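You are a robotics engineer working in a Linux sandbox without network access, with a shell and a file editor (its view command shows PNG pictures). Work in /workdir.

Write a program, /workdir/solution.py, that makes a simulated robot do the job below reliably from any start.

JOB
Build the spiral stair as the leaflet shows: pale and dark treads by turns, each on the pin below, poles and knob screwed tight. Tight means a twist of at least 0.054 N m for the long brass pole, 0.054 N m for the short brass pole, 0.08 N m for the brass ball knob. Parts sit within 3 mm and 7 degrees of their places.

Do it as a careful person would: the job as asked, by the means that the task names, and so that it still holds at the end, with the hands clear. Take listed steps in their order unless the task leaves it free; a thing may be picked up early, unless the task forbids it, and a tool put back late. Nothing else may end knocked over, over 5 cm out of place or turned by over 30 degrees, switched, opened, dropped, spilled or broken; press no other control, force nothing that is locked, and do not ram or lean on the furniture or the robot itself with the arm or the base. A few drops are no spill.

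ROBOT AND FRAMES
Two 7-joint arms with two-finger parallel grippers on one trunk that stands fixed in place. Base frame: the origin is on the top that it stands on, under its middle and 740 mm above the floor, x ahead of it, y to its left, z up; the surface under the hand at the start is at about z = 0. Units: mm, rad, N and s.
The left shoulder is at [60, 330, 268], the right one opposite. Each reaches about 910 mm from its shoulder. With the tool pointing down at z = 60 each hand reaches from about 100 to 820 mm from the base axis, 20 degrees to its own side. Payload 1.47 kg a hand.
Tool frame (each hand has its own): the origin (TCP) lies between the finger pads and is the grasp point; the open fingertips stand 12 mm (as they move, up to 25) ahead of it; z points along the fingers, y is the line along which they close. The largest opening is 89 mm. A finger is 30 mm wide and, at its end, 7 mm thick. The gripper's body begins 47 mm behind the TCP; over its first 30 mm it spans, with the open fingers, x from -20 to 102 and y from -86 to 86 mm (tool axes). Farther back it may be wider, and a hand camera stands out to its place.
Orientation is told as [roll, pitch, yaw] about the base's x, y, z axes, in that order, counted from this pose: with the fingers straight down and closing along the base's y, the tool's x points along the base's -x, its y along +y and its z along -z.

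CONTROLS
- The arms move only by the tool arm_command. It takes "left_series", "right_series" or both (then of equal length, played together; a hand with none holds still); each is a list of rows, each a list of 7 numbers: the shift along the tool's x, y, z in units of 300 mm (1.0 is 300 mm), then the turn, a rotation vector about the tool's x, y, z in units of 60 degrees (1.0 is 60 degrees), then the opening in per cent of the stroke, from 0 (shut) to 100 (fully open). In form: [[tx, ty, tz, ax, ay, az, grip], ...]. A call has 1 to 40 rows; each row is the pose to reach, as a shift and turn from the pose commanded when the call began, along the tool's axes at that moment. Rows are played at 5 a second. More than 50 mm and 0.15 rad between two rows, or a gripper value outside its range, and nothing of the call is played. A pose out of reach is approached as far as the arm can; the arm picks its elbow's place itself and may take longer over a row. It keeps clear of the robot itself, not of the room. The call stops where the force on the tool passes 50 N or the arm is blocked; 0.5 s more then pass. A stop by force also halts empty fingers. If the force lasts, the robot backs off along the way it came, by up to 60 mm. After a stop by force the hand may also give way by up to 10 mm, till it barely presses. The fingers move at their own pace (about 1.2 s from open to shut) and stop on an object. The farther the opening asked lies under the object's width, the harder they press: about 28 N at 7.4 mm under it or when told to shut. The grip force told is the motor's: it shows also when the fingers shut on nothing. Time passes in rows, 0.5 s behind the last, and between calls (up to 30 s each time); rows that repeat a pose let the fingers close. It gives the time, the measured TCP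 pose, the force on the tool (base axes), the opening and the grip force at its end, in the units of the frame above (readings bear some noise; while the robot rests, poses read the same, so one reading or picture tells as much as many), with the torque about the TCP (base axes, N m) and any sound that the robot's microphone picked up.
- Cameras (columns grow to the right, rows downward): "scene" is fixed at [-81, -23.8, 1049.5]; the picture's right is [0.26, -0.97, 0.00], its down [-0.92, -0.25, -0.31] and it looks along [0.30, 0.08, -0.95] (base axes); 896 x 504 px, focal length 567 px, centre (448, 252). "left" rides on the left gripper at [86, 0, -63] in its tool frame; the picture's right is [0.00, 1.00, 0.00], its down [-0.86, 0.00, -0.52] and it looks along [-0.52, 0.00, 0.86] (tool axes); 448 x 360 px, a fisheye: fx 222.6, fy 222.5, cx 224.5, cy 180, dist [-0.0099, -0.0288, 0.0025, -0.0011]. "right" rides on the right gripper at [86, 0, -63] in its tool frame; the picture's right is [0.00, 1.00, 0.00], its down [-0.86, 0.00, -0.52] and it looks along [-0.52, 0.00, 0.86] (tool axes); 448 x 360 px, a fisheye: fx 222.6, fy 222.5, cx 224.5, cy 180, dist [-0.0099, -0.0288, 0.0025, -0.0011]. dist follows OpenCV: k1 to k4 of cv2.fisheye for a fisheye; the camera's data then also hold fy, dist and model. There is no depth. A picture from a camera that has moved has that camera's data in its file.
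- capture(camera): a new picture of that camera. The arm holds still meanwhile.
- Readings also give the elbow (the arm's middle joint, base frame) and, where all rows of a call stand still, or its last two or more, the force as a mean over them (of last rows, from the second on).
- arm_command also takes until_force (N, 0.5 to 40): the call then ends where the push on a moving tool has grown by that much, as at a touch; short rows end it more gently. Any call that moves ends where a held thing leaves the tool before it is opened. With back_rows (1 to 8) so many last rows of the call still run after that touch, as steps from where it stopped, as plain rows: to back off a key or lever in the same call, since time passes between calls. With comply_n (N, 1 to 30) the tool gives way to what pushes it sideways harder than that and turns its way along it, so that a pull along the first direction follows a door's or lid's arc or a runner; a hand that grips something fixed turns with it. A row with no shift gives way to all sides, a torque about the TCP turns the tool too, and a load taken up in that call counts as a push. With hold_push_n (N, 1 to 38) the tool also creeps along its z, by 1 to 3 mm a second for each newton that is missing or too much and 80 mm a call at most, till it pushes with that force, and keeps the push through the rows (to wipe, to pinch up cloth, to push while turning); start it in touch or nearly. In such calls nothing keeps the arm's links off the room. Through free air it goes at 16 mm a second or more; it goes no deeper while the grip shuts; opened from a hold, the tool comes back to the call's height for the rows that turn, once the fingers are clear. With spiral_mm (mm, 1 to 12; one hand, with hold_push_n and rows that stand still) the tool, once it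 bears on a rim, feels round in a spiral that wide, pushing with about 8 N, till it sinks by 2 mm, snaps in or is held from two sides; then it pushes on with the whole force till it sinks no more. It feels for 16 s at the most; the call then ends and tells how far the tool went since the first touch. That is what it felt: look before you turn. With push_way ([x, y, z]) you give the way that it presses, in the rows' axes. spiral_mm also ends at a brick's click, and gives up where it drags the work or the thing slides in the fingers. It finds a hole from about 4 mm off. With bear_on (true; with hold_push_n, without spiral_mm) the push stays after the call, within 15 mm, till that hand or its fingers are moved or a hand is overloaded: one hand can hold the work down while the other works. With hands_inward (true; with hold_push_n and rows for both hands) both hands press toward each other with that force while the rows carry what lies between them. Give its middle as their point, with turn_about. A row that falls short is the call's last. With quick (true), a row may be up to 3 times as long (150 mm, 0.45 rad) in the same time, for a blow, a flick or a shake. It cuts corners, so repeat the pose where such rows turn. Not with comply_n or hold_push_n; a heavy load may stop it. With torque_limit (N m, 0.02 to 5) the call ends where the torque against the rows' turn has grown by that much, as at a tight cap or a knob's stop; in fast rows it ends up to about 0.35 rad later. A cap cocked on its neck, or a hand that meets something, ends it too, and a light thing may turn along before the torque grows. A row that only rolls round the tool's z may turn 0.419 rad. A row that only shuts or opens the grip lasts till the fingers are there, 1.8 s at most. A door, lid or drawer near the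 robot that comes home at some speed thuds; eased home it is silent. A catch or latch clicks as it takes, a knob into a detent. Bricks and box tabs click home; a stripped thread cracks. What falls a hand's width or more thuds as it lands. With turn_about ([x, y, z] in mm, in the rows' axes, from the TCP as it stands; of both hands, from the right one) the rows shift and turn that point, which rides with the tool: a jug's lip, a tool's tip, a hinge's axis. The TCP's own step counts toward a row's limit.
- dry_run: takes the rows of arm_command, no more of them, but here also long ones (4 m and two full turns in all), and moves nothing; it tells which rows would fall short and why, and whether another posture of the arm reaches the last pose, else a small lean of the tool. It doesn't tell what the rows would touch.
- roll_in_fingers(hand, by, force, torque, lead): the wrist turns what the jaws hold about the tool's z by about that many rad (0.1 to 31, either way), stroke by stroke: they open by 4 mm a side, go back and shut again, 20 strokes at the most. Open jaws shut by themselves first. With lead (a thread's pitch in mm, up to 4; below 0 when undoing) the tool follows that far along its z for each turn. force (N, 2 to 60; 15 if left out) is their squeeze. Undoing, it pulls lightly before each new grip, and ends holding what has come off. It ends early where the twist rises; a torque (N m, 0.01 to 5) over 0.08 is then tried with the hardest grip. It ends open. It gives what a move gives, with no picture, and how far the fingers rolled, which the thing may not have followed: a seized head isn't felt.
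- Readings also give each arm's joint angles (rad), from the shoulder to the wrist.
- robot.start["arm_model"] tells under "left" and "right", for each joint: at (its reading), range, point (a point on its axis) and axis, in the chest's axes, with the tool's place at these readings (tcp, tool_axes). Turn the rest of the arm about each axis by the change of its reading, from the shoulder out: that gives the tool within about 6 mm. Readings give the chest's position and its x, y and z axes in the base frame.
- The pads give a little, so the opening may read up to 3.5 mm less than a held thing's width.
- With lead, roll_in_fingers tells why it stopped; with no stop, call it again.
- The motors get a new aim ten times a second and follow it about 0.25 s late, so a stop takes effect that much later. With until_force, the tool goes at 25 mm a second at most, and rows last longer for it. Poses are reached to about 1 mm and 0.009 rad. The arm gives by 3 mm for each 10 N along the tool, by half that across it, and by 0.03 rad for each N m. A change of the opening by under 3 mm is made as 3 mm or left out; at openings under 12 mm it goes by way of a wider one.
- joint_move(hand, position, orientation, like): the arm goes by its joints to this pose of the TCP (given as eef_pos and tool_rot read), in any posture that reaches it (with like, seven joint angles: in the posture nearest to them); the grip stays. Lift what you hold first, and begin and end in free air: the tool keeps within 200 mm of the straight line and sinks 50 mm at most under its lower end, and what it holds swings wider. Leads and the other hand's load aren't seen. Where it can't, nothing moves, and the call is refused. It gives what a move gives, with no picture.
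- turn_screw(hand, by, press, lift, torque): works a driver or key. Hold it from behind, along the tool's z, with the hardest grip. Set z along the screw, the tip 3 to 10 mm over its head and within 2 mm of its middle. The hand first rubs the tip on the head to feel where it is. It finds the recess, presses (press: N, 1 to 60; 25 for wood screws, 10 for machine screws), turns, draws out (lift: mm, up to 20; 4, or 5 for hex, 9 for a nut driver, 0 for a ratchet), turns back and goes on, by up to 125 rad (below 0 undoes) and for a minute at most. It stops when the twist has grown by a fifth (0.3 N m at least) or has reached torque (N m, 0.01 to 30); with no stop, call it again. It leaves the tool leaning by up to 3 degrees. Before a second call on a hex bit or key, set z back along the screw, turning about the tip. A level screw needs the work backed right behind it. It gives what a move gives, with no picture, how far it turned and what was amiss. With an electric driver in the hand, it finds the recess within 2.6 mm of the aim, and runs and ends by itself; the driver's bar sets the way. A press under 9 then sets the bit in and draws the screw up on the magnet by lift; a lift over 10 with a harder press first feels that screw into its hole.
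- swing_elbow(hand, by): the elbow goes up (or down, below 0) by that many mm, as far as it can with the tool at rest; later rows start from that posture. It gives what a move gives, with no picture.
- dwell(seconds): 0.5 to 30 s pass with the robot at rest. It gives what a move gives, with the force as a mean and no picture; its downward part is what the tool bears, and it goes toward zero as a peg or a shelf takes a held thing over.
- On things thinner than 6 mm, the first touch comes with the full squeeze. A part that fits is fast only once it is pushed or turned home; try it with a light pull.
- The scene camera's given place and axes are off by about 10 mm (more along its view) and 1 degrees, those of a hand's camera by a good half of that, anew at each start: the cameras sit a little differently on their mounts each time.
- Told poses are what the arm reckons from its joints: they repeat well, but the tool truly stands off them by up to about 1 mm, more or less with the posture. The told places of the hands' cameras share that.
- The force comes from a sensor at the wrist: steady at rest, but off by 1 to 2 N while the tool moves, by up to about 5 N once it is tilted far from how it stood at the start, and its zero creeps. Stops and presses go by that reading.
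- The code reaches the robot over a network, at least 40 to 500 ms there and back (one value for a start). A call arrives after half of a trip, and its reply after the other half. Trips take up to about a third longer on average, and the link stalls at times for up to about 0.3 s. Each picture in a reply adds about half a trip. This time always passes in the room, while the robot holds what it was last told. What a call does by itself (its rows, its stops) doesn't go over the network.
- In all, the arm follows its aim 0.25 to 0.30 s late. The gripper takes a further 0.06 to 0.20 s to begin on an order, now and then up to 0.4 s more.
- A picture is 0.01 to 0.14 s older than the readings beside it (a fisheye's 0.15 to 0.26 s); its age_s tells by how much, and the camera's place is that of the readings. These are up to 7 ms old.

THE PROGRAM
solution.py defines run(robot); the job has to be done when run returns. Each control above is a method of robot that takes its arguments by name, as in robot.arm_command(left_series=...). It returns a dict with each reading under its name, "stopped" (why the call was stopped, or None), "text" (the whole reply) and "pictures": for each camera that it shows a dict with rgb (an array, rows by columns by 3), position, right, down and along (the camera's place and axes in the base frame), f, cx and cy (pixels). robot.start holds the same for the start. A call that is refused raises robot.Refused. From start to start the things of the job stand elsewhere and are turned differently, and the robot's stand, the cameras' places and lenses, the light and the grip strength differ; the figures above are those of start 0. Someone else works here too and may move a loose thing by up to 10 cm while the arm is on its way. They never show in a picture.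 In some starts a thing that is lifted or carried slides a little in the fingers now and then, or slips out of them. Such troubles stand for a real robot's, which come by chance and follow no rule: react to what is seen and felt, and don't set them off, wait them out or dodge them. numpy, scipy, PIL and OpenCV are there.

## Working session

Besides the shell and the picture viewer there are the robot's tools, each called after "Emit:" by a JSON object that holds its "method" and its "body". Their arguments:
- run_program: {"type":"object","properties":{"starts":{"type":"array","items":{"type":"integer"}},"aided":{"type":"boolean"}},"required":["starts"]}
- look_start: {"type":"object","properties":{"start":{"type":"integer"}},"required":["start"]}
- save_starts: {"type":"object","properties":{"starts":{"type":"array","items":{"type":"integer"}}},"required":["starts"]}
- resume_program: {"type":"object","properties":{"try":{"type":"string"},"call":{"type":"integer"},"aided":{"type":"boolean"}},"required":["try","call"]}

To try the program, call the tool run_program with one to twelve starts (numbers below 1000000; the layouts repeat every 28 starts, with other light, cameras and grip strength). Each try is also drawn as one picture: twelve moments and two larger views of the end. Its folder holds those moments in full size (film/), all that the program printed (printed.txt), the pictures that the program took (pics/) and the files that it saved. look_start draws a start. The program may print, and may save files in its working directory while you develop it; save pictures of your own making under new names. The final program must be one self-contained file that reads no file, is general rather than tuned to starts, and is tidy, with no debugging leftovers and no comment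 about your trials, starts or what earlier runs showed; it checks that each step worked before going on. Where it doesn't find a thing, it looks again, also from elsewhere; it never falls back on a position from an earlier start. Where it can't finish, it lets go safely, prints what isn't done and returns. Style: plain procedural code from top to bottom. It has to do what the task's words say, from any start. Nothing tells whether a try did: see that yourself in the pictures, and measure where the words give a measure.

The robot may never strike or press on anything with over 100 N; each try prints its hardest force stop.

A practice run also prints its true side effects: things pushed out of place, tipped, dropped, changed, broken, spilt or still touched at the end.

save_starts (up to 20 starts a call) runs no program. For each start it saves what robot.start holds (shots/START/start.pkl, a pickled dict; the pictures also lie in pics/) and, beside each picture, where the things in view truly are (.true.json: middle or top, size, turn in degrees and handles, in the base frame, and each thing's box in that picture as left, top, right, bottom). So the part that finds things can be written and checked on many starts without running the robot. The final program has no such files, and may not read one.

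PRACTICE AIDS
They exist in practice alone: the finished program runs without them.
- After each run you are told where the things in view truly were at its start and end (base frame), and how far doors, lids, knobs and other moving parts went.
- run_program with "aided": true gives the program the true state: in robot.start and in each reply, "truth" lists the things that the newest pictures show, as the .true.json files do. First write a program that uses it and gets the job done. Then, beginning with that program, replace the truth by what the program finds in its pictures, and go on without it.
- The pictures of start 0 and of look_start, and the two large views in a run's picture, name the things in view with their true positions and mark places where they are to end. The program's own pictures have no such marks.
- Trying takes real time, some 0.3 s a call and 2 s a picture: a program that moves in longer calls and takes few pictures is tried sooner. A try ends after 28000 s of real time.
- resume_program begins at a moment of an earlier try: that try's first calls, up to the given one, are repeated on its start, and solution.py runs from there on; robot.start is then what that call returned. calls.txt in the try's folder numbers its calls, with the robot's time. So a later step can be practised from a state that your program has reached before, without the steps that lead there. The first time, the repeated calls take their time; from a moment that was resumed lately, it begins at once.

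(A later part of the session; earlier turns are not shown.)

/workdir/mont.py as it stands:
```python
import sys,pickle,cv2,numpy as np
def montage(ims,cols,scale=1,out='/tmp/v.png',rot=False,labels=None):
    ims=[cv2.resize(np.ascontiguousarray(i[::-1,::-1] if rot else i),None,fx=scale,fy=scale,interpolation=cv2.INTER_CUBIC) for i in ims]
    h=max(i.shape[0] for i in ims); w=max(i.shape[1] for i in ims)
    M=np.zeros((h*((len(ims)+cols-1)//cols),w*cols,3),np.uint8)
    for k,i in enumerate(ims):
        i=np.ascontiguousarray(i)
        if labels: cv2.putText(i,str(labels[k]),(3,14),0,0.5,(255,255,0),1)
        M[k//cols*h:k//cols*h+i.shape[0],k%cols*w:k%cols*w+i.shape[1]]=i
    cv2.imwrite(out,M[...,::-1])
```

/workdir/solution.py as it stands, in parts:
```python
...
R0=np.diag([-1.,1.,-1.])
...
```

Emit:
{"method": "run_program", "body": {"starts": [6], "aided": true}}

```text
start 6: the program ran to its end; ended at 61 s after 44 calls; force stops 0; side effects: ss tread2 is still touched; picture: runs/006_start6/film.png
truly, at the start (base frame, mm): pale maple tread middle [155.0, -214.0, 32.0], turned 84.0 degrees; dark walnut tread middle [256.0, 178.0, 42.0], turned -15.0 degrees; pale maple tread middle [361.0, -122.0, 42.0], turned -15.0 degrees; dark walnut tread middle [481.0, 283.0, 42.0], turned 174.0 degrees; pale maple tread middle [491.0, 70.0, 42.0], turned 93.0 degrees; dark walnut tread middle [174.0, -65.0, 38.0], turned 175.0 degrees; pale maple tread middle [256.0, 278.0, 42.0], turned -15.0 degrees; dark walnut tread middle [326.0, -229.0, 42.0], turned -59.0 degrees; pale maple tread middle [470.0, -62.0, 42.0], turned 42.0 degrees; dark walnut tread middle [361.0, 278.0, 42.0], turned -15.0 degrees; pale maple tread middle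 [362.0, 167.0, 42.0], turned -3.0 degrees; railed landing middle [440.0, -252.0, 45.0], turned -175.0 degrees; long brass pole middle [438.0, 365.0, 74.0], turned 90.0 degrees; short brass pole middle [382.0, 365.0, 58.0], turned 90.0 degrees; brass ball knob middle [274.0, 352.0, 21.0], turned -123.0 degrees; stair leaflet middle [639.0, 20.0, 133.0], turned -90.0 degrees
truly, at the end (base frame, mm): pale maple tread middle [155.0, -214.0, 32.0], turned 84.0 degrees; dark walnut tread middle [256.0, 178.0, 42.0], turned -15.0 degrees; pale maple tread middle [330.0, 18.0, 335.0], turned -8.0 degrees; dark walnut tread middle [481.0, 283.0, 42.0], turned 174.0 degrees; pale maple tread middle [491.0, 70.0, 42.0], turned 93.0 degrees; dark walnut tread middle [174.0, -65.0, 38.0], turned 175.0 degrees; pale maple tread middle [256.0, 278.0, 42.0], turned -15.0 degrees; dark walnut tread middle [326.0, -229.0, 42.0], turned -59.0 degrees; pale maple tread middle [470.0, -62.0, 42.0], turned 42.0 degrees; dark walnut tread middle [361.0, 278.0, 42.0], turned -15.0 degrees; pale maple tread middle [362.0, 167.0, 42.0], turned -3.0 degrees; railed landing middle [440.0, -252.0, 45.0], turned -175.0 degrees; long brass pole middle [438.0, 365.0, 74.0], turned 90.0 degrees; short brass pole middle [382.0, 365.0, 58.0], turned 90.0 degrees; brass ball knob middle [276.0, 351.0, 21.0], turned -72.0 degrees; slate plinth middle [325.0, 20.0, 29.0], turned -90.0 degrees
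2] err [ 0.3 -0.6  0.3] [ 0.     0.003 -0.002] None 88.8 0.0 [0.6, 0.3, -0.1] 3.5
right [369.5  20.  100. ] err [-0.3 -0.1 -0.3] [0.004 0.001 0.002] None 88.8 0.0 [-0.4, 0.3, -0.1] 5.6
right [337.9  33.3 110.5] err [-0.3 -0.6  0.2] [-0.004  0.001  0.001] None 88.8 0.0 [0.4, 0.4, 0.1] 7.9
right [325.   24.1 112.8] err [ 0.8 -0.2  0.8] [ 0.004 -0.002 -0.001] None 88.8 0.1 [0.2, 0.3, 0.4] 10.3
right [325.   61.1 147.5] err [ 0.3 -0.6  0.3] [ 0.     0.002 -0.005] None 88.8 0.0 [0.4, 0.2, 0.0] 12.2
right [337.9   6.7 110.5] err [ 0.3 -0.1  0.1] [ 0.001 -0.001 -0.001] None 88.8 0.1 [0.5, 0.8, 0.3] 17.1
right [325.   30.1 120. ] err [ 0.9 -0.9  0.3] [0.001 0.002 0.   ] None 88.8 0.2 [0.4, 0.3, 0.3] 19.4
right [ 330 -130  120] err [0.1 0.  0.1] [0. 0. 0.] None 40.0 0.0 [0.2, 0.6, 0.5] 22.9
right [ 330 -130   43] err [ 0.5 -0.4  0.5] [0.    0.002 0.   ] None 40.0 0.1 [0.3, 0.7, 0.4] 24.6
right [ 330 -130   43] err [ 0.4 -0.5  0.4] [0.002 0.    0.   ] None 24.0 28.3 [0.3, 0.7, 0.2] 26.3
right [ 330 -130  200] err [ 0.  -0.1  0.3] [ 0.    -0.002  0.   ] None 24.0 27.8 [0.2, 0.2, 0.1] 27.9
right [330   0 250] err [0.2 0.7 0.5] [0.    0.002 0.   ] None 24.0 28.6 [0.4, 0.5, -0.3] 29.6
left [330 300 300] err [-0.1  0.1  0. ] [-0.002 -0.005  0.002] None 88.8 0.1 [1.1, 1.1, 1.7] 33.1
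left [330 110 330] err [-0.3 -0.2  0. ] [ 0.002  0.001 -0.003] None 88.8 0.0 [1.6, 1.0, 1.3] 34.8
right [330   0 250] err [0.1 0.2 0.6] [-0.002  0.     0.001] None 24.0 27.7 [0.8, 0.3, 0.2] 38.3
left [330 130 330] err [-0.5  0.5 -0.3] [-0.003 -0.001  0.001] None 88.8 0.0 [1.2, 1.0, 1.7] 39.4
right [330   0 330] err [ 0.3 -0.1  0.6] [-0.     0.002  0.003] None 24.0 28.1 [0.4, 0.4, -0.4] 42.7
left [330 110 330] err [-0.1  0.1 -0.3] [-0.     0.    -0.001] None 88.8 0.0 [1.1, 1.0, 1.6] 43.6
right [330   0 350] err [ 0.8  0.1 -0.2] [ 0.     0.003 -0.003] None 24.0 27.7 [0.4, 0.3, 0.1] 47.1
left [400 250 400] err [-0.1 -0.2  0.3] [-0.005  0.002 -0.002] None 88.8 0.2 [0.0, -0.4, 0.0] 50.8
right [300   0 330] err [-0.1 -0.5  0.5] [0.002 0.003 0.003] None 24.0 27.6 [0.2, 0.6, 0.1] 54.0
right [300   0 330] err [-0.7 12.4 -1.1] [-0.926 -0.004  0.004] stopped in row 10 (right hand): the arm was blocked (upper arm on something outside); the commanded pose is now the measured one 24.0 27.9 [-0.1, 0.3, -0.2] 57.6
left [420  95 320] err [-0.9 -0.8  0. ] [-0.002  0.002 -0.004] None 88.8 0.1 [0.2, -0.4, -0.3] 59.3
left [410 110 300] err [-0.9 -0.9  0.5] [-0.01   0.002 -0.007] None 88.8 0.1 [0.4, 0.7, 1.1] 61.0
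```

```bash
cd /workdir; tail -12 runs/006_start6/calls.txt | cut -c1-200; python3 - <<'E'
from mont import *
P=pickle.load(open('runs/006_start6/pics.pkl','rb'))
print(len(P)); print(P[-1][2]['right_elbow'],P[-1][2]['right_joint angles'])
ims=[p[1]['rgb'] for p in P]
montage([i[::-1,::-1] for i in ims[9:18]],3,1.3)
cv2.imwrite('/tmp/w.png',ims[-1][...,::-1])
E
```

```text
33 43.6 s arm_command
34 43.7 s capture
35 47.1 s arm_command
36 47.2 s capture
37 50.8 s arm_command
38 54.0 s arm_command
39 57.6 s arm_command
40 59.3 s arm_command
41 59.4 s capture
42 61.0 s arm_command
43 61.2 s capture
44 61.4 s capture
19
[225.1, -569.9, 330.0] [-1.129, 1.44, 2.051, 2.625, -1.065, 0.709, -1.599]
```

View /tmp/v.png

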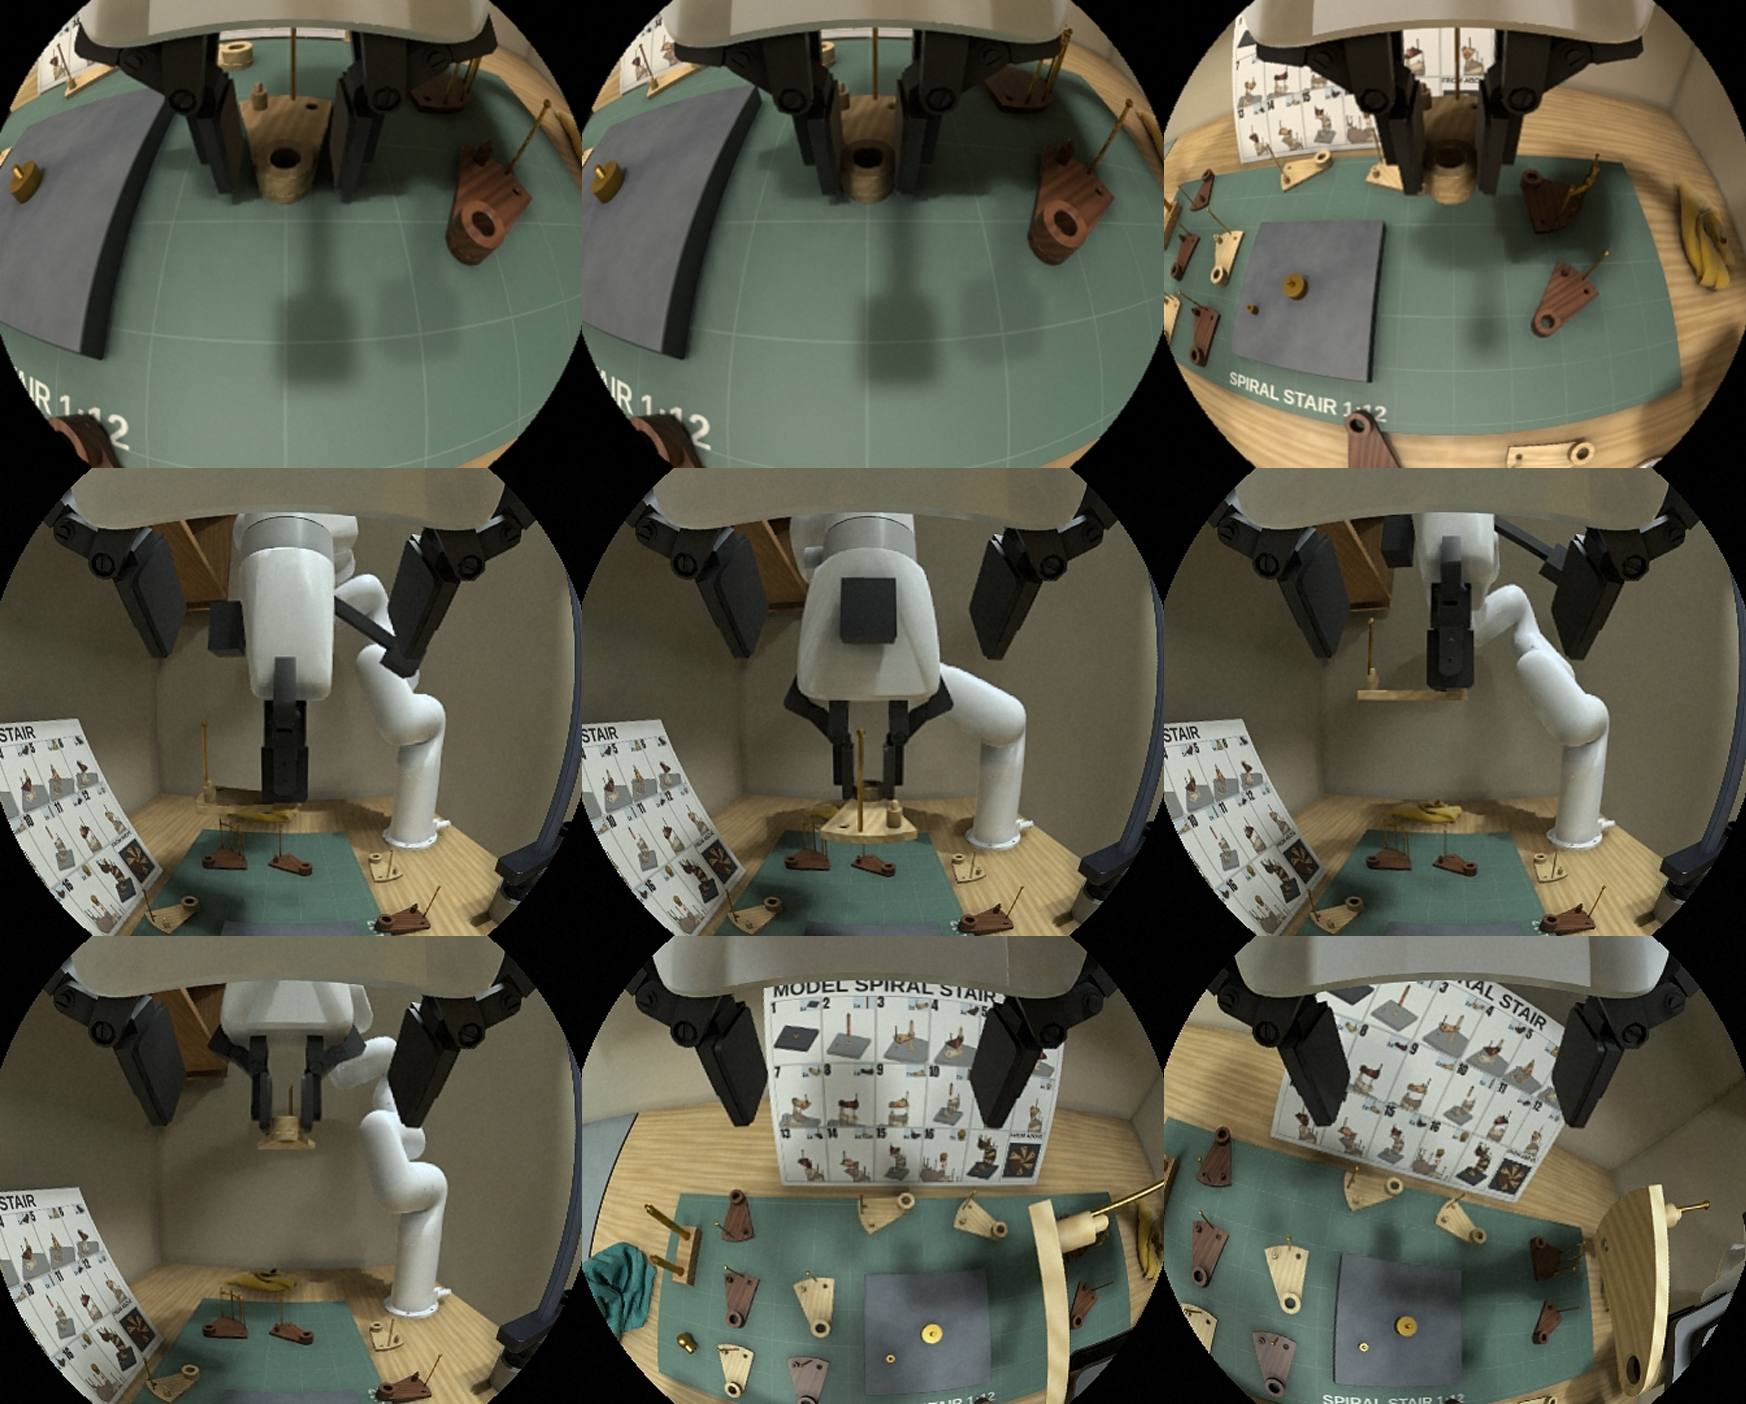

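View /tmp/w.png

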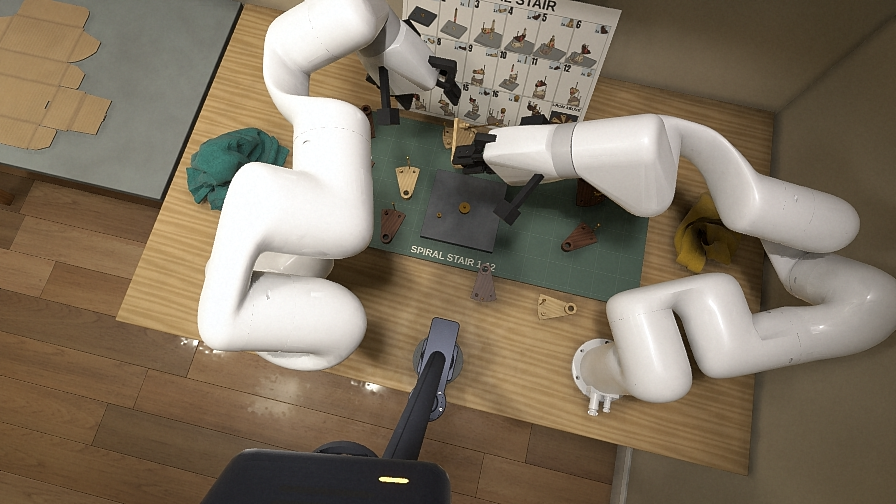

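```bash
cd /workdir
cat > vis.py <<'E'
import numpy as np, cv2
from scipy.spatial.transform import Rotation as Rot
from scipy.optimize import least_squares
from scipy.ndimage import map_coordinates
def rv(w): return Rot.from_rotvec(w).as_matrix()
def make_view(pic,corr=np.zeros(6)):
    R=np.array([pic['right'],pic['down'],pic['along']],float).T
    u,_,vt=np.linalg.svd(R); R=u@vt
    v=dict(rgb=pic['rgb'],p0=np.array(pic['position'],float),R0=R,fx=pic['f'],fy=pic.get('fy',pic['f']),cx=pic['cx'],cy=pic['cy'],k=np.array(pic['dist']))
    return recal(v,corr)
def recal(v,corr):
    v=dict(v); v['p']=v['p0']+v['R0']@corr[:3]; v['R']=v['R0']@rv(corr[3:6]); return v
def project(v,P):
    X=(np.asarray(P,float)-v['p'])@v['R']
    r=np.maximum(np.hypot(X[...,0],X[...,1]),1e-9); t=np.arctan2(r,X[...,2]); t2=np.minimum(t,1.35)**2; k=v['k']
    s=t*(1+t2*(k[0]+t2*(k[1]+t2*(k[2]+t2*k[3]))))/r
    return np.stack([v['fx']*s*X[...,0]+v['cx'],v['fy']*s*X[...,1]+v['cy']],-1)
def ray(v,uv):
    uv=np.asarray(uv,float); x=(uv[...,0]-v['cx'])/v['fx']; y=(uv[...,1]-v['cy'])/v['fy']
    d=np.maximum(np.hypot(x,y),1e-9); t=d.copy(); k=v['k']
    for _ in range(12):
        t2=np.minimum(t,1.35)**2; t=d/(1+t2*(k[0]+t2*(k[1]+t2*(k[2]+t2*k[3]))))
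    return np.stack([np.sin(t)*x/d,np.sin(t)*y/d,np.cos(t)],-1)@v['R'].T
def plane_img(v,o,a,b,na,nb,res):
    # image of plane o + a*i + b*j ; centre at o; columns along a, rows along b
    I,J=np.meshgrid((np.arange(na)-na/2)*res,(np.arange(nb)-nb/2)*res)
    uv=project(v,np.array(o,float)+I[...,None]*np.array(a,float)+J[...,None]*np.array(b,float)).astype(np.float32)
    return cv2.remap(v['rgb'],uv[...,0],uv[...,1],cv2.INTER_CUBIC)
def grid(im,res,step=10):
    im=im.copy(); h,w=im.shape[:2]; o=im.copy()
    for k in range(-40,41):
        x=int(round(w/2+k*step/res)); y=int(round(h/2+k*step/res))
        cv2.line(o,(x,0),(x,h),(0,255,255) if k else (255,0,0),1); cv2.line(o,(0,y),(w,y),(0,255,255) if k else (255,0,0),1)
    return cv2.addWeighted(im,.75,o,.25,0)
E
python3 - <<'E'
from mont import *
from vis import *
P=pickle.load(open('runs/006_start6/pics.pkl','rb'))
Q=pickle.load(open('runs/005_start6/pics.pkl','rb'))
V=[make_view(p[1]) for p in P[:-1]]
W=[make_view(p[1]) for p in Q[:-1]]
g=lambda im:(255*(im/255.)**0.7).astype(np.uint8)
a=grid(g(plane_img(V[12],[330,0,300],[-1,0,0],[0,0,-1],600,600,0.4)),0.4)
b=grid(g(plane_img(V[13],[330,0,300],[-1,0,0],[0,0,-1],600,600,0.4)),0.4)
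c=grid(g(plane_img(V[14],[355,0,335],[-1,0,0],[0,0,-1],600,600,0.2)),0.2)
d=grid(plane_img(W[14],[360,-130,16],[0,-1,0],[-1,0,0],600,600,0.16),0.16)
e=grid(g(plane_img(W[15],[440,-252,16],[0,-1,0],[-1,0,0],600,600,0.2)),0.2)
f=grid(g(plane_img(V[2],[325,20,26],[0,-1,0],[-1,0,0],600,600,0.3)),0.3)
montage([a,b,c,d,e,f],3)
E
```

```text
(no output)
```

View /tmp/v.png

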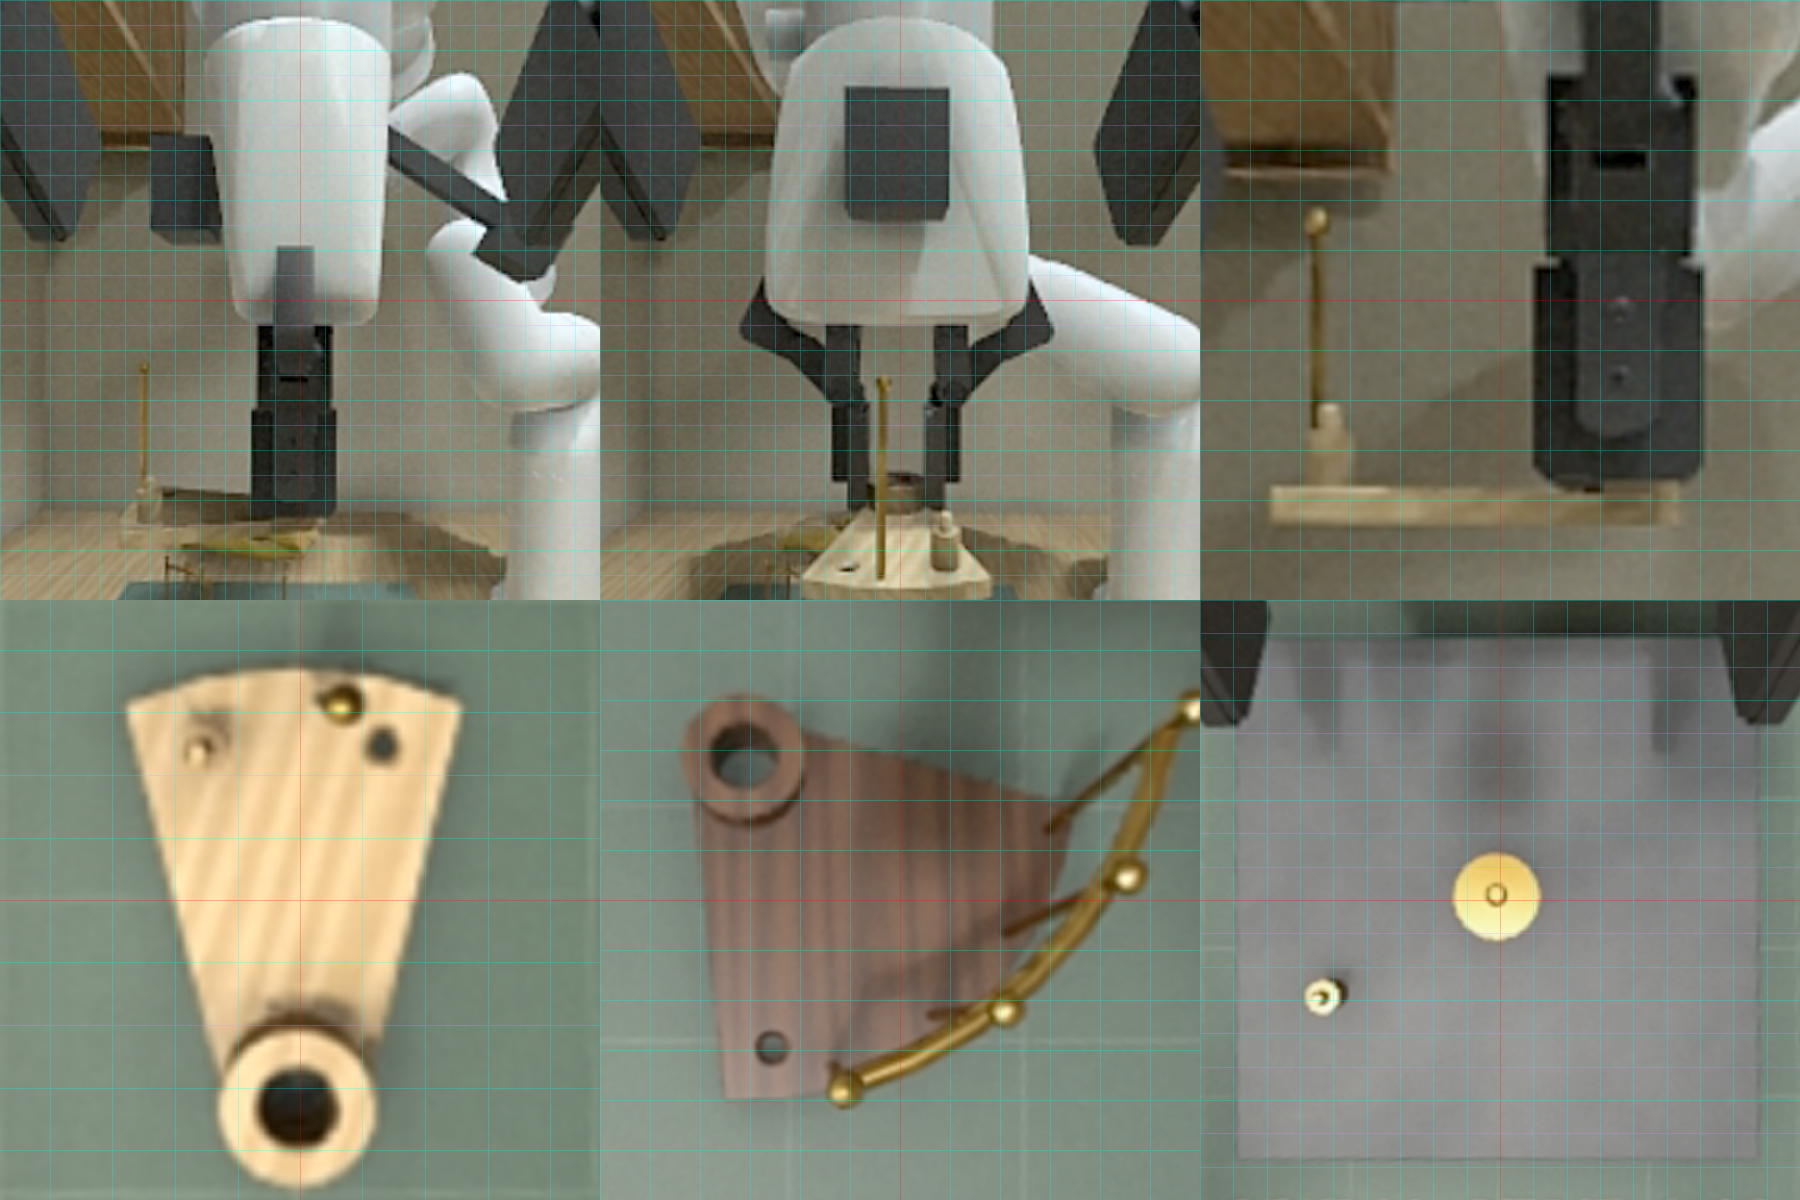

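```bash
cd /workdir; cat >> vis.py <<'E'

# ---- solids
def circ(x,y,r,n,a0=0,a1=2*np.pi,end=False):
    a=np.linspace(a0,a1,n,endpoint=end); return np.c_[x+r*np.cos(a),y+r*np.sin(a)]
def outline(model,eye,step=2.0):
    """edge samples (points,tangents,tags) as seen from eye (model frame); counts fixed by each solid's n"""
    P,T,G=[],[],[]
    def add(p,t,g):
        P.append(p); T.append(np.broadcast_to(t,p.shape)); G.extend([g]*len(p))
    def line(a,b,n,g):
        a=np.array(a,float); b=np.array(b,float); s=(np.arange(n)+.5)[:,None]/n
        add(a+s*(b-a),(b-a)/np.linalg.norm(b-a),g)
    def ring(x,y,r,z,n,g):
        a=np.arange(n)*2*np.pi/n
        add(np.c_[x+r*np.cos(a),y+r*np.sin(a),np.full(n,z)],np.c_[-np.sin(a),np.cos(a),np.zeros(n)],g)
    for s in model:
        k,name=s[0],s[1]
        if k=='prism':
            poly,z0,z1,ns,corners=s[2:]
            for i,n in enumerate(ns):
                a,b=poly[i],poly[(i+1)%len(poly)]
                if n:
                    line([*a,z1],[*b,z1],n,name+'.top'); line([*a,z0],[*b,z0],n,name+'.foot')
            for i in corners: line([*poly[i],z0],[*poly[i],z1],2,name+'.side')
        elif k=='cyl':
            x,y,r,z0,z1,ntop,nside,nfoot=s[2:]
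            if ntop: ring(x,y,r,z1,ntop,name+'.top')
            if nfoot: ring(x,y,r,z0,nfoot,name+'.foot')
            d=np.hypot(eye[0]-x,eye[1]-y); b=np.arctan2(eye[1]-y,eye[0]-x); h=np.arccos(min(r/d,1))
            if nside:
                for a in (b-h,b+h):
                    c=[x+r*np.cos(a),y+r*np.sin(a)]; line([*c,z0],[*c,z1],nside,name+'.side')
        elif k=='rim':
            x,y,r,z,n=s[2:]; ring(x,y,r,z,n,name+'.rim')
        elif k=='ball':
            x,y,z,r,n=s[2:]; c=np.array([x,y,z]); e=eye-c; d=np.linalg.norm(e); e=e/d
            u=np.cross(e,[0.01,0.02,1]); u/=np.linalg.norm(u); w=np.cross(e,u); a=np.arange(n)[:,None]*2*np.pi/n
            add(c+e*r*r/d+r*np.sqrt(1-(r/d)**2)*(np.cos(a)*u+np.sin(a)*w),-np.sin(a)*u+np.cos(a)*w,name+'.ball')
    return np.vstack(P),np.vstack(T),np.array(G)
def hidden(model,P,eye,grow=-0.12):
    D=eye-P; hid=np.zeros(len(P),bool)
    for s in model:
        if s[0]=='ball':
            c=np.array(s[2:5]); t=np.clip(((c-P)*D).sum(1)/(D*D).sum(1),0,1)
            hid|=np.linalg.norm(P+t[:,None]*D-c,axis=1)<s[5]+grow; continue
        if s[0]=='rim': continue
        z0,z1=(s[3],s[4]) if s[0]=='prism' else (s[5],s[6])
        dz=np.where(abs(D[:,2])<1e-9,1e-9,D[:,2]); ta=(z0-grow-P[:,2])/dz; tb=(z1+grow-P[:,2])/dz
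        lo=np.maximum(np.minimum(ta,tb),0); hi=np.minimum(np.maximum(ta,tb),1)
        if s[0]=='cyl':
            q=P[:,:2]-np.array(s[2:4]); t=np.clip(-(q*D[:,:2]).sum(1)/np.maximum((D[:,:2]**2).sum(1),1e-9),lo,np.maximum(hi,lo))
            hid|=(lo<hi)&(np.linalg.norm(q+t[:,None]*D[:,:2],axis=1)<s[4]+grow)
        else:
            poly=np.array(s[2]); e=np.roll(poly,-1,0)-poly; n=np.c_[e[:,1],-e[:,0]]/np.linalg.norm(e,axis=1)[:,None]
            gap=(n*poly).sum(1)+grow-P[:,:2]@n.T; rate=D[:,:2]@n.T; rate=np.where(abs(rate)<1e-9,1e-9,rate); t=gap/rate
            hid|=np.maximum(lo,np.where(rate<0,t,0).max(1))<np.minimum(hi,np.where(rate>0,t,1).min(1))
    return hid
MIX=np.array([[.3,.4,.2],[1.5,-1.5,0],[.5,.5,-1.]],np.float32)
def feat(v):
    if 'f' not in v: v['f']=v['rgb'].astype(np.float32)@MIX.T
    return v['f']
def match(v,uv,nrm,reach):
    f=feat(v); s=np.arange(-reach-1,reach+1.01,0.5); tan=np.c_[-nrm[:,1],nrm[:,0]]
    prof=0
    for o in (-0.8,0,0.8):
        q=(uv[:,None]+s[None,:,None]*nrm[:,None]+o*tan[:,None]).astype(np.float32)
        prof=prof+cv2.remap(f,q[...,0],q[...,1],cv2.INTER_CUBIC)/3
    g=np.linalg.norm(prof[:,2:]-prof[:,:-2],axis=2); s=s[1:-1]
    peak=(g[:,1:-1]>=g[:,2:])&(g[:,1:-1]>g[:,:-2])
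    sc=np.where(peak,g[:,1:-1],0)*np.exp(-.5*(s[1:-1]/(0.8*reach))**2)
    j=sc.argmax(1)+1; i=np.arange(len(uv)); a,b,c=g[i,j-1],g[i,j],g[i,j+1]
    off=s[j]+0.25*(a-c)/np.minimum(a-2*b+c,-1e-6)
    return off,np.where(sc.max(1)>0,b,0)
def inview(v,uv):
    return (uv[:,0]>4)&(uv[:,0]<443)&(uv[:,1]>4)&(uv[:,1]<300)&(np.hypot(uv[:,0]-v['cx'],uv[:,1]-v['cy'])<222)
E
cat > shapes.py <<'E'
from vis import *
D=dict(S=80.,h1=16.,rb=12.,hb=28.,rs=3.,hs=38.,rp=58.,ap=120.,rq=4.,rpin=2.,hpin=34.,
  Ro=68.,a0=-9.,a1=39.,w=12.,t=6.,H=17.,rh=12.,rbore=6.5,rhole=2.7,rpost=4.,pinr=2.,pinh=23.,balr=63.,bala=9.,balw=1.3,ballr=2.5,ballz=62.5)
def pol(r,a): return r*np.cos(np.radians(a)),r*np.sin(np.radians(a))
def plinth(d):
    S=d['S']; x,y=pol(d['rp'],d['ap'])
    return [('prism','slab',np.array([[-S,-S],[S,-S],[S,S],[-S,S]]),0,d['h1'],[30]*4,[]),
     ('cyl','boss',0,0,d['rb'],d['h1'],d['hb'],36,4,36),('cyl','stud',0,0,d['rs'],d['hb'],d['hs'],10,4,0),
     ('cyl','post',x,y,d['rq'],d['h1'],d['hb'],14,4,14),('cyl','pin',x,y,d['rpin'],d['hb'],d['hpin'],8,2,0)]
def tread(d):
    arc=[pol(d['Ro'],a) for a in np.linspace(d['a0'],d['a1'],9)]
    poly=np.array([pol(d['w'],15-104)]+arc+[pol(d['w'],15+104)])
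    x,y=pol(d['rp'],30); bx,by=pol(d['balr'],d['bala'])
    return [('prism','plate',poly,0,d['t'],[24]+[3]*8+[24,0],[1,9]),
     ('cyl','hub',0,0,d['rh'],0,d['H'],36,5,36),('rim','bore',0,0,d['rbore'],d['H'],24),('rim','hole',d['rp'],0,d['rhole'],d['t'],12),
     ('cyl','post',x,y,d['rpost'],d['t'],d['H'],0,4,0),('cyl','pin',x,y,d['pinr'],d['H'],d['pinh'],8,2,0),
     ('cyl','rod',bx,by,d['balw'],d['t'],d['ballz'],0,14,0),('ball','bead',bx,by,d['ballz'],d['ballr'],12)]
def bundle(obs,x,free,build,reaches=(6,4,3,2,1.5,1.5),verbose=True,prior=None):
    """obs: list; build(x,o)->(view,model,R,p,extra_mask_fn)"""
    x=dict(x)
    def pack(z):
        y=dict(x); y.update(zip(free,z)); return y
    def geo(y,o):
        v,m,R,p=build(y,o); eye=(v['p']-p)@R; P,T,G=outline(m,eye); return v,m,R,p,eye,P,T,G
    for reach in reaches:
        M=[]
        for o in obs:
            v,m,R,p,eye,P,T,G=geo(x,o); W=P@R.T+p; uv=project(v,W); t=project(v,W+0.1*T@R.T)-uv
            L=np.linalg.norm(t,axis=1); n=np.c_[t[:,1],-t[:,0]]/L[:,None]
            ok=~hidden(m,P,eye)&inview(v,uv)&(L>0.03)
            if 'mask' in o: ok&=o['mask'](W,uv,G)
            off,g=match(v,uv,n,reach); ok&=g>6
            M.append((ok,(uv+off[:,None]*n)[ok],n[ok],np.minimum(g[ok]/30,1)**.5,G[ok]))
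        def res(z):
            y=pack(z); out=[]
            for o,(ok,q,n,w,_) in zip(obs,M):
                v,m,R,p,eye,P,T,G=geo(y,o); out.append(w*((project(v,P[ok]@R.T+p)-q)*n).sum(1))
            if prior: out.append(prior(y))
            return np.concatenate(out)
        r=least_squares(res,[x[k] for k in free],loss='cauchy',f_scale=max(reach/5,0.3),x_scale='jac',max_nfev=8,diff_step=None)
        x=pack(r.x)
    if verbose: print('n',len(r.fun),'med',np.median(abs(r.fun)).round(3),{k:round(float(x[k]),4 if abs(x[k])<.1 else 2) for k in free})
    return x,M
def overlay(v,m,R,p,scale=4,pad=12,gam=0.8):
    eye=(v['p']-p)@R; P,T,G=outline(m,eye); uv=project(v,P@R.T+p)[~hidden(m,P,eye)]
    lo=np.maximum(uv.min(0)-pad,0).astype(int); hi=np.minimum(uv.max(0)+pad,[448,360]).astype(int)
    im=(255*(v['rgb'][lo[1]:hi[1],lo[0]:hi[0]]/255.)**gam).astype(np.uint8)
    if scale>20: scale=scale/max(im.shape[:2])
    im=cv2.resize(im,None,fx=scale,fy=scale,interpolation=cv2.INTER_CUBIC)
    for q in (uv-lo+.5)*scale-.5: cv2.circle(im,tuple(np.round(q*4).astype(int)),4,(255,0,255),-1,cv2.LINE_AA,2)
    return im[::-1,::-1]
E
cat > cal1.py <<'E'
from shapes import *; from mont import *
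P=pickle.load(open('runs/006_start6/pics.pkl','rb')); Q=pickle.load(open('runs/005_start6/pics.pkl','rb'))
pics=[p[1] for p in P[:9]]+[Q[i][1] for i in (10,11,12,13,14)]
obs=[dict(v=make_view(p),mask=lambda W,uv,G:(uv[:,1]<222)|(abs(uv[:,0]-224)<60)) for p in pics]
for o in obs: feat(o['v'])
C=['c%d'%i for i in range(6)]
x=dict(D,px=325.,py=20.,pz=10.,pa=0.,**{c:0. for c in C})
def build(y,o): return recal(o['v'],np.array([y[c] for c in C])),plinth(y),rv([0,0,y['pa']]),np.array([y['px'],y['py'],y['pz']])
x,M=bundle(obs,x,C+['px','py','pa','h1'],build,(10,8,6,4))
x,M=bundle(obs,x,C+['px','py','pa','pz','S','h1','rb','hb','rs','hs','rp','ap','rq','rpin','hpin'],build,(4,3,2,1.5))
pickle.dump(x,open('/tmp/x.pkl','wb'))
ims=[]
for i in (1,4,6,10):
    v,m,R,p=build(x,obs[i]); ims.append(overlay(v,m,R,p,450)); ims.append(overlay(v,m[1:],R,p,450))
montage(ims,4)
E
time python3 cal1.py
```

```text
n 3181 med 0.409 {'c0': -0.53, 'c1': -0.29, 'c2': -4.71, 'c3': -0.0016, 'c4': -0.0046, 'c5': 0.0015, 'px': 325.4, 'py': 20.15, 'pa': 0.0002, 'h1': 16.99}
n 3117 med 0.286 {'c0': -1.14, 'c1': 1.17, 'c2': -3.88, 'c3': 0.0052, 'c4': -0.0006, 'c5': 0.0028, 'px': 325.44, 'py': 20.03, 'pa': -0.0011, 'pz': 10.96, 'S': 79.14, 'h1': 16.72, 'rb': 11.9, 'hb': 28.13, 'rs': 2.58, 'hs': 37.65, 'rp': 57.1, 'ap': 120.2, 'rq': 4.36, 'rpin': 1.26, 'hpin': 33.21}
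real	0m7.339s
user	0m11.453s
sys	0m0.138s
```

View /tmp/v.png

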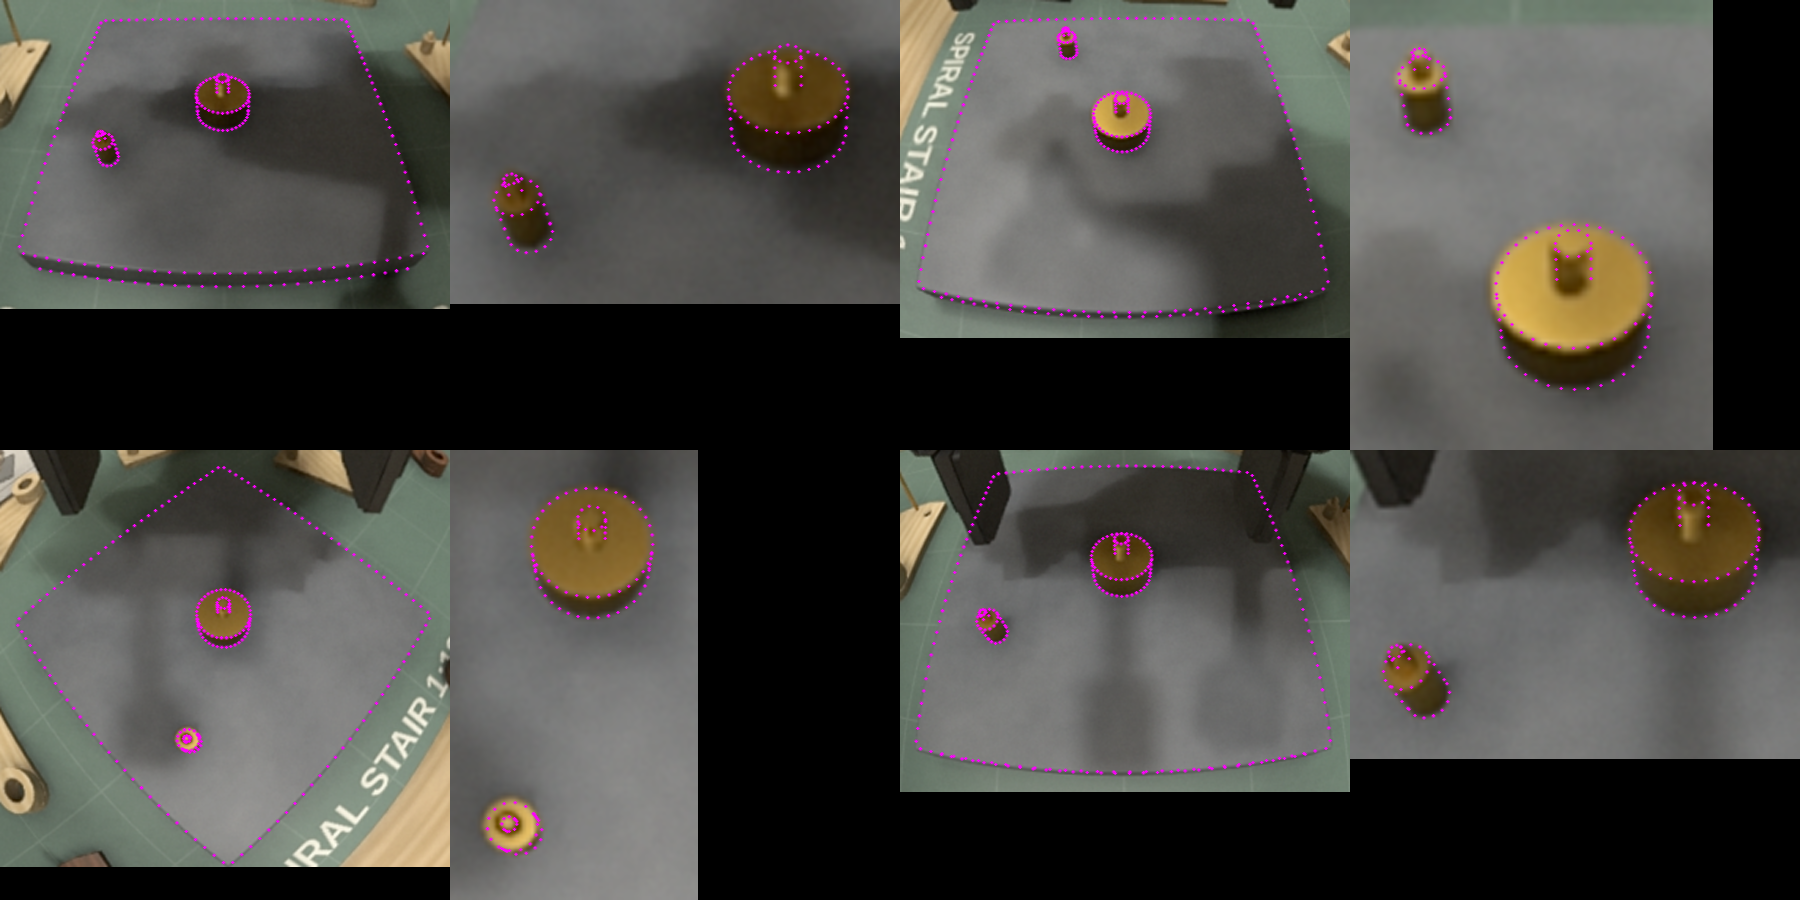

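```bash
cd /workdir; cat > cal2.py <<'E'
exec(open('cal1.py').read().split('x,M=bundle')[0])
x=pickle.load(open('/tmp/x.pkl','rb')); x.update(S=80.,fs=0.,k0=0.,dcx=0.,dcy=0.)
def build(y,o):
    v=recal(o['v'],np.array([y[c] for c in C])); v['fx']*=1+y['fs']; v['fy']*=1+y['fs']; v['k']=v['k']+[y['k0'],0,0,0]; v['cx']+=y['dcx']; v['cy']+=y['dcy']
    i=o['i']; v['p']=v['p']+[y.get(f'{a}{i}',0) for a in 'xyz']
    return v,plinth(y),rv([0,0,y['pa']]),np.array([y['px'],y['py'],y['pz']])
for i,o in enumerate(obs): o['i']=i
SH=['h1','rb','hb','rp','ap','rq']
x0,M=bundle(obs,x,C+['px','py','pa','pz']+SH,build,(3,2,1.5))
x1,M=bundle(obs,x,C+['px','py','pa','pz','fs','k0']+SH,build,(3,2,1.5))
E=[f'{a}{i}' for i in range(len(obs)) for a in 'xyz']
x1.update({e:0. for e in E}); x0.update({e:0. for e in E})
x2,M=bundle(obs,x0,C+['px','py','pa','pz']+SH+E,build,(2,1.5),prior=lambda y:np.array([y[e]*.5 for e in E]))
x3,M=bundle(obs,x1,C+['px','py','pa','pz','fs','k0','dcx','dcy']+SH+E,build,(2,1.5),prior=lambda y:np.array([y[e]*.5 for e in E]))
pickle.dump(x2,open('/tmp/x2.pkl','wb'))
E
time OMP_NUM_THREADS=1 python3 cal2.py
```

```text
n 3135 med 0.31 {'c0': -0.68, 'c1': 0.77, 'c2': -5.45, 'c3': 0.0001, 'c4': -0.0032, 'c5': 0.0024, 'px': 325.52, 'py': 20.31, 'pa': -0.0003, 'pz': 11.87, 'h1': 16.23, 'rb': 11.93, 'hb': 27.75, 'rp': 57.34, 'ap': 120.26, 'rq': 4.39}
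n 3135 med 0.305 {'c0': -0.78, 'c1': 0.79, 'c2': -5.76, 'c3': 0.0004, 'c4': -0.0025, 'c5': 0.0023, 'px': 325.52, 'py': 20.3, 'pa': 0.0002, 'pz': 11.82, 'fs': 0.002, 'k0': -0.0005, 'h1': 16.22, 'rb': 11.94, 'hb': 27.77, 'rp': 57.35, 'ap': 120.24, 'rq': 4.4}
n 3197 med 0.164 {'c0': -1.18, 'c1': 0.18, 'c2': -5.17, 'c3': 0.0006, 'c4': -0.0009, 'c5': 0.0054, 'px': 325.37, 'py': 20.19, 'pa': -0.0025, 'pz': 10.53, 'h1': 16.65, 'rb': 12.05, 'hb': 27.79, 'rp': 57.69, 'ap': 120.05, 'rq': 4.41, 'x0': 0.24, 'y0': 0.31, 'z0': 1.28, 'x1': -0.22, 'y1': 0.17, 'z1': -0.45, 'x2': -0.0167, 'y2': 0.33, 'z2': 0.56, 'x3': -0.12, 'y3': -0.12, 'z3': 0.21, 'x4': 0.21, 'y4': 0.26, 'z4': -0.0046, 'x5': -0.27, 'y5': -0.0979, 'z5': 0.71, 'x6': -0.46, 'y6': 0.18, 'z6': 0.48, 'x7': 0.011, 'y7': -0.25, 'z7': -0.0699, 'x8': -0.79, 'y8': -1.08, 'z8': -1.42, 'x9': 0.11, 'y9': 0.4, 'z9': 0.76, 'x10': 0.14, 'y10': 0.24, 'z10': -0.4, 'x11': 0.2, 'y11': -0.78, 'z11': -0.71, 'x12': 0.13, 'y12': -0.98, 'z12': -0.83, 'x13': 1.64, 'y13': -0.55, 'z13': -0.18}
n 3197 med 0.158 {'c0': -1.02, 'c1': 0.12, 'c2': -4.78, 'c3': 0.0014, 'c4': 0.0087, 'c5': 0.0068, 'px': 325.38, 'py': 20.23, 'pa': -0.0025, 'pz': 10.63, 'fs': -0.0013, 'k0': -0.003, 'dcx': 2.3, 'dcy': -0.32, 'h1': 16.64, 'rb': 12.04, 'hb': 27.72, 'rp': 57.65, 'ap': 120.02, 'rq': 4.42, 'x0': 0.22, 'y0': 0.32, 'z0': 1.23, 'x1': -0.2, 'y1': 0.19, 'z1': -0.5, 'x2': -0.0412, 'y2': 0.34, 'z2': 0.61, 'x3': -0.14, 'y3': -0.12, 'z3': 0.21, 'x4': 0.25, 'y4': 0.26, 'z4': 0.0035, 'x5': -0.28, 'y5': -0.15, 'z5': 0.74, 'x6': -0.48, 'y6': 0.21, 'z6': 0.43, 'x7': -0.0246, 'y7': -0.25, 'z7': -0.14, 'x8': -0.7, 'y8': -0.71, 'z8': -2.06, 'x9': 0.13, 'y9': 0.4, 'z9': 0.63, 'x10': 0.0974, 'y10': 0.26, 'z10': -0.32, 'x11': 0.29, 'y11': -0.52, 'z11': -1.23, 'x12': 0.14, 'y12': -0.71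, 'z12': -1.26, 'x13': 1.41, 'y13': -0.25, 'z13': -0.74}
real	0m16.498s
user	0m16.420s
sys	0m0.068s
```

```bash
cd /workdir; cat > cal3.py <<'E'
from shapes import *; from mont import *
P=pickle.load(open('runs/006_start6/pics.pkl','rb')); Q=pickle.load(open('runs/005_start6/pics.pkl','rb'))
x=pickle.load(open('/tmp/x2.pkl','rb')); cR=np.array([x['c%d'%i] for i in range(6)])
R0=np.diag([-1.,1.,-1.])
def rot(r,p,y): return Rot.from_euler('xyz',[r,p,y]).as_matrix()@R0
def tp(c,yaw):
    R=rv([0,0,np.radians(yaw)]); return R,np.array([*c,10.])-R@[28,15.4,0]
obs=[]
A=tp([361,-122],-15)
for p in (Q[12][1],Q[13][1],Q[14][1],P[8][1],Q[9][1],Q[10][1]): obs.append(dict(v=make_view(p,cR),R=A[0],p=A[1]))
obs=obs[:4]
for i,(c,y) in ((7,([491,70],93)),(7,([470,-62],42)),(6,([470,-62],42)),(8,([491,70],93)),(4,([470,-62],42)),(4,([491,70],93)),(13,([326,-229],-59)),(14,([326,-229],-59))):
    B=tp(c,y); obs.append(dict(v=make_view(Q[i][1],cR),R=B[0],p=B[1]))
# held
Rg=rot(0,0,0); Rrel=Rg.T@A[0]; prel=Rg.T@(A[1]-[330.4,-130.5,43.4])
for i in (13,14):
    r=P[i][2]; Rt=rot(*r['right_tool_rot']); obs.append(dict(v=make_view(P[i][1]),R=Rt@Rrel,p=Rt@prel+r['right_eef_pos']+[-3,0,0],mask=lambda W,uv,G:np.array([not g.startswith(('hub','bore')) for g in G])))
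x=dict(D,t=7.,rpost=4.5); E=[]
for i,o in enumerate(obs):
    o['i']=i; feat(o['v'])
    for a in 'xyzuvw': x[f'{a}{i}_']=0.
def build(y,o):
    i=o['i']; return o['v'],tread(y),rv([y[f'{a}{i}_'] for a in 'uvw'])@o['R'],o['p']+[y[f'{a}{i}_'] for a in 'xyz']
for o in obs:
    i=o['i']; x,_=bundle([o],x,[f'{a}{i}_' for a in 'xyzw'],build,(8,6,4,3,2),False)
SH=['a0','a1','w','t','H','rh','rbore','rhole','rp','rpost','pinr','pinh','balr','bala','balw','ballr','ballz']
for it in range(4):
    x,_=bundle(obs,x,SH,build,(2,),it==3)
    for o in obs:
        i=o['i']; x,_=bundle([o],x,[f'{a}{i}_' for a in 'xyzuvw'],build,(2,1.5),False,prior=lambda y:np.array([y[f'{a}{i}_']*100 for a in 'uv']))
montage([overlay(*build(x,obs[i]),450) for i in (1,2,4,6,10,11,12,13)],4)
E
time OMP_NUM_THREADS=1 python3 cal3.py
```

```text
n 3051 med 0.17 {'a0': -9.58, 'a1': 38.48, 'w': 11.86, 't': 5.96, 'H': 17.04, 'rh': 11.92, 'rbore': 6.32, 'rhole': 2.61, 'rp': 57.01, 'rpost': 4.32, 'pinr': 1.35, 'pinh': 23.14, 'balr': 63.27, 'bala': 9.94, 'balw': 1.27, 'ballr': 1.77, 'ballz': 63.28}
real	0m12.796s
user	0m12.709s
sys	0m0.070s
```

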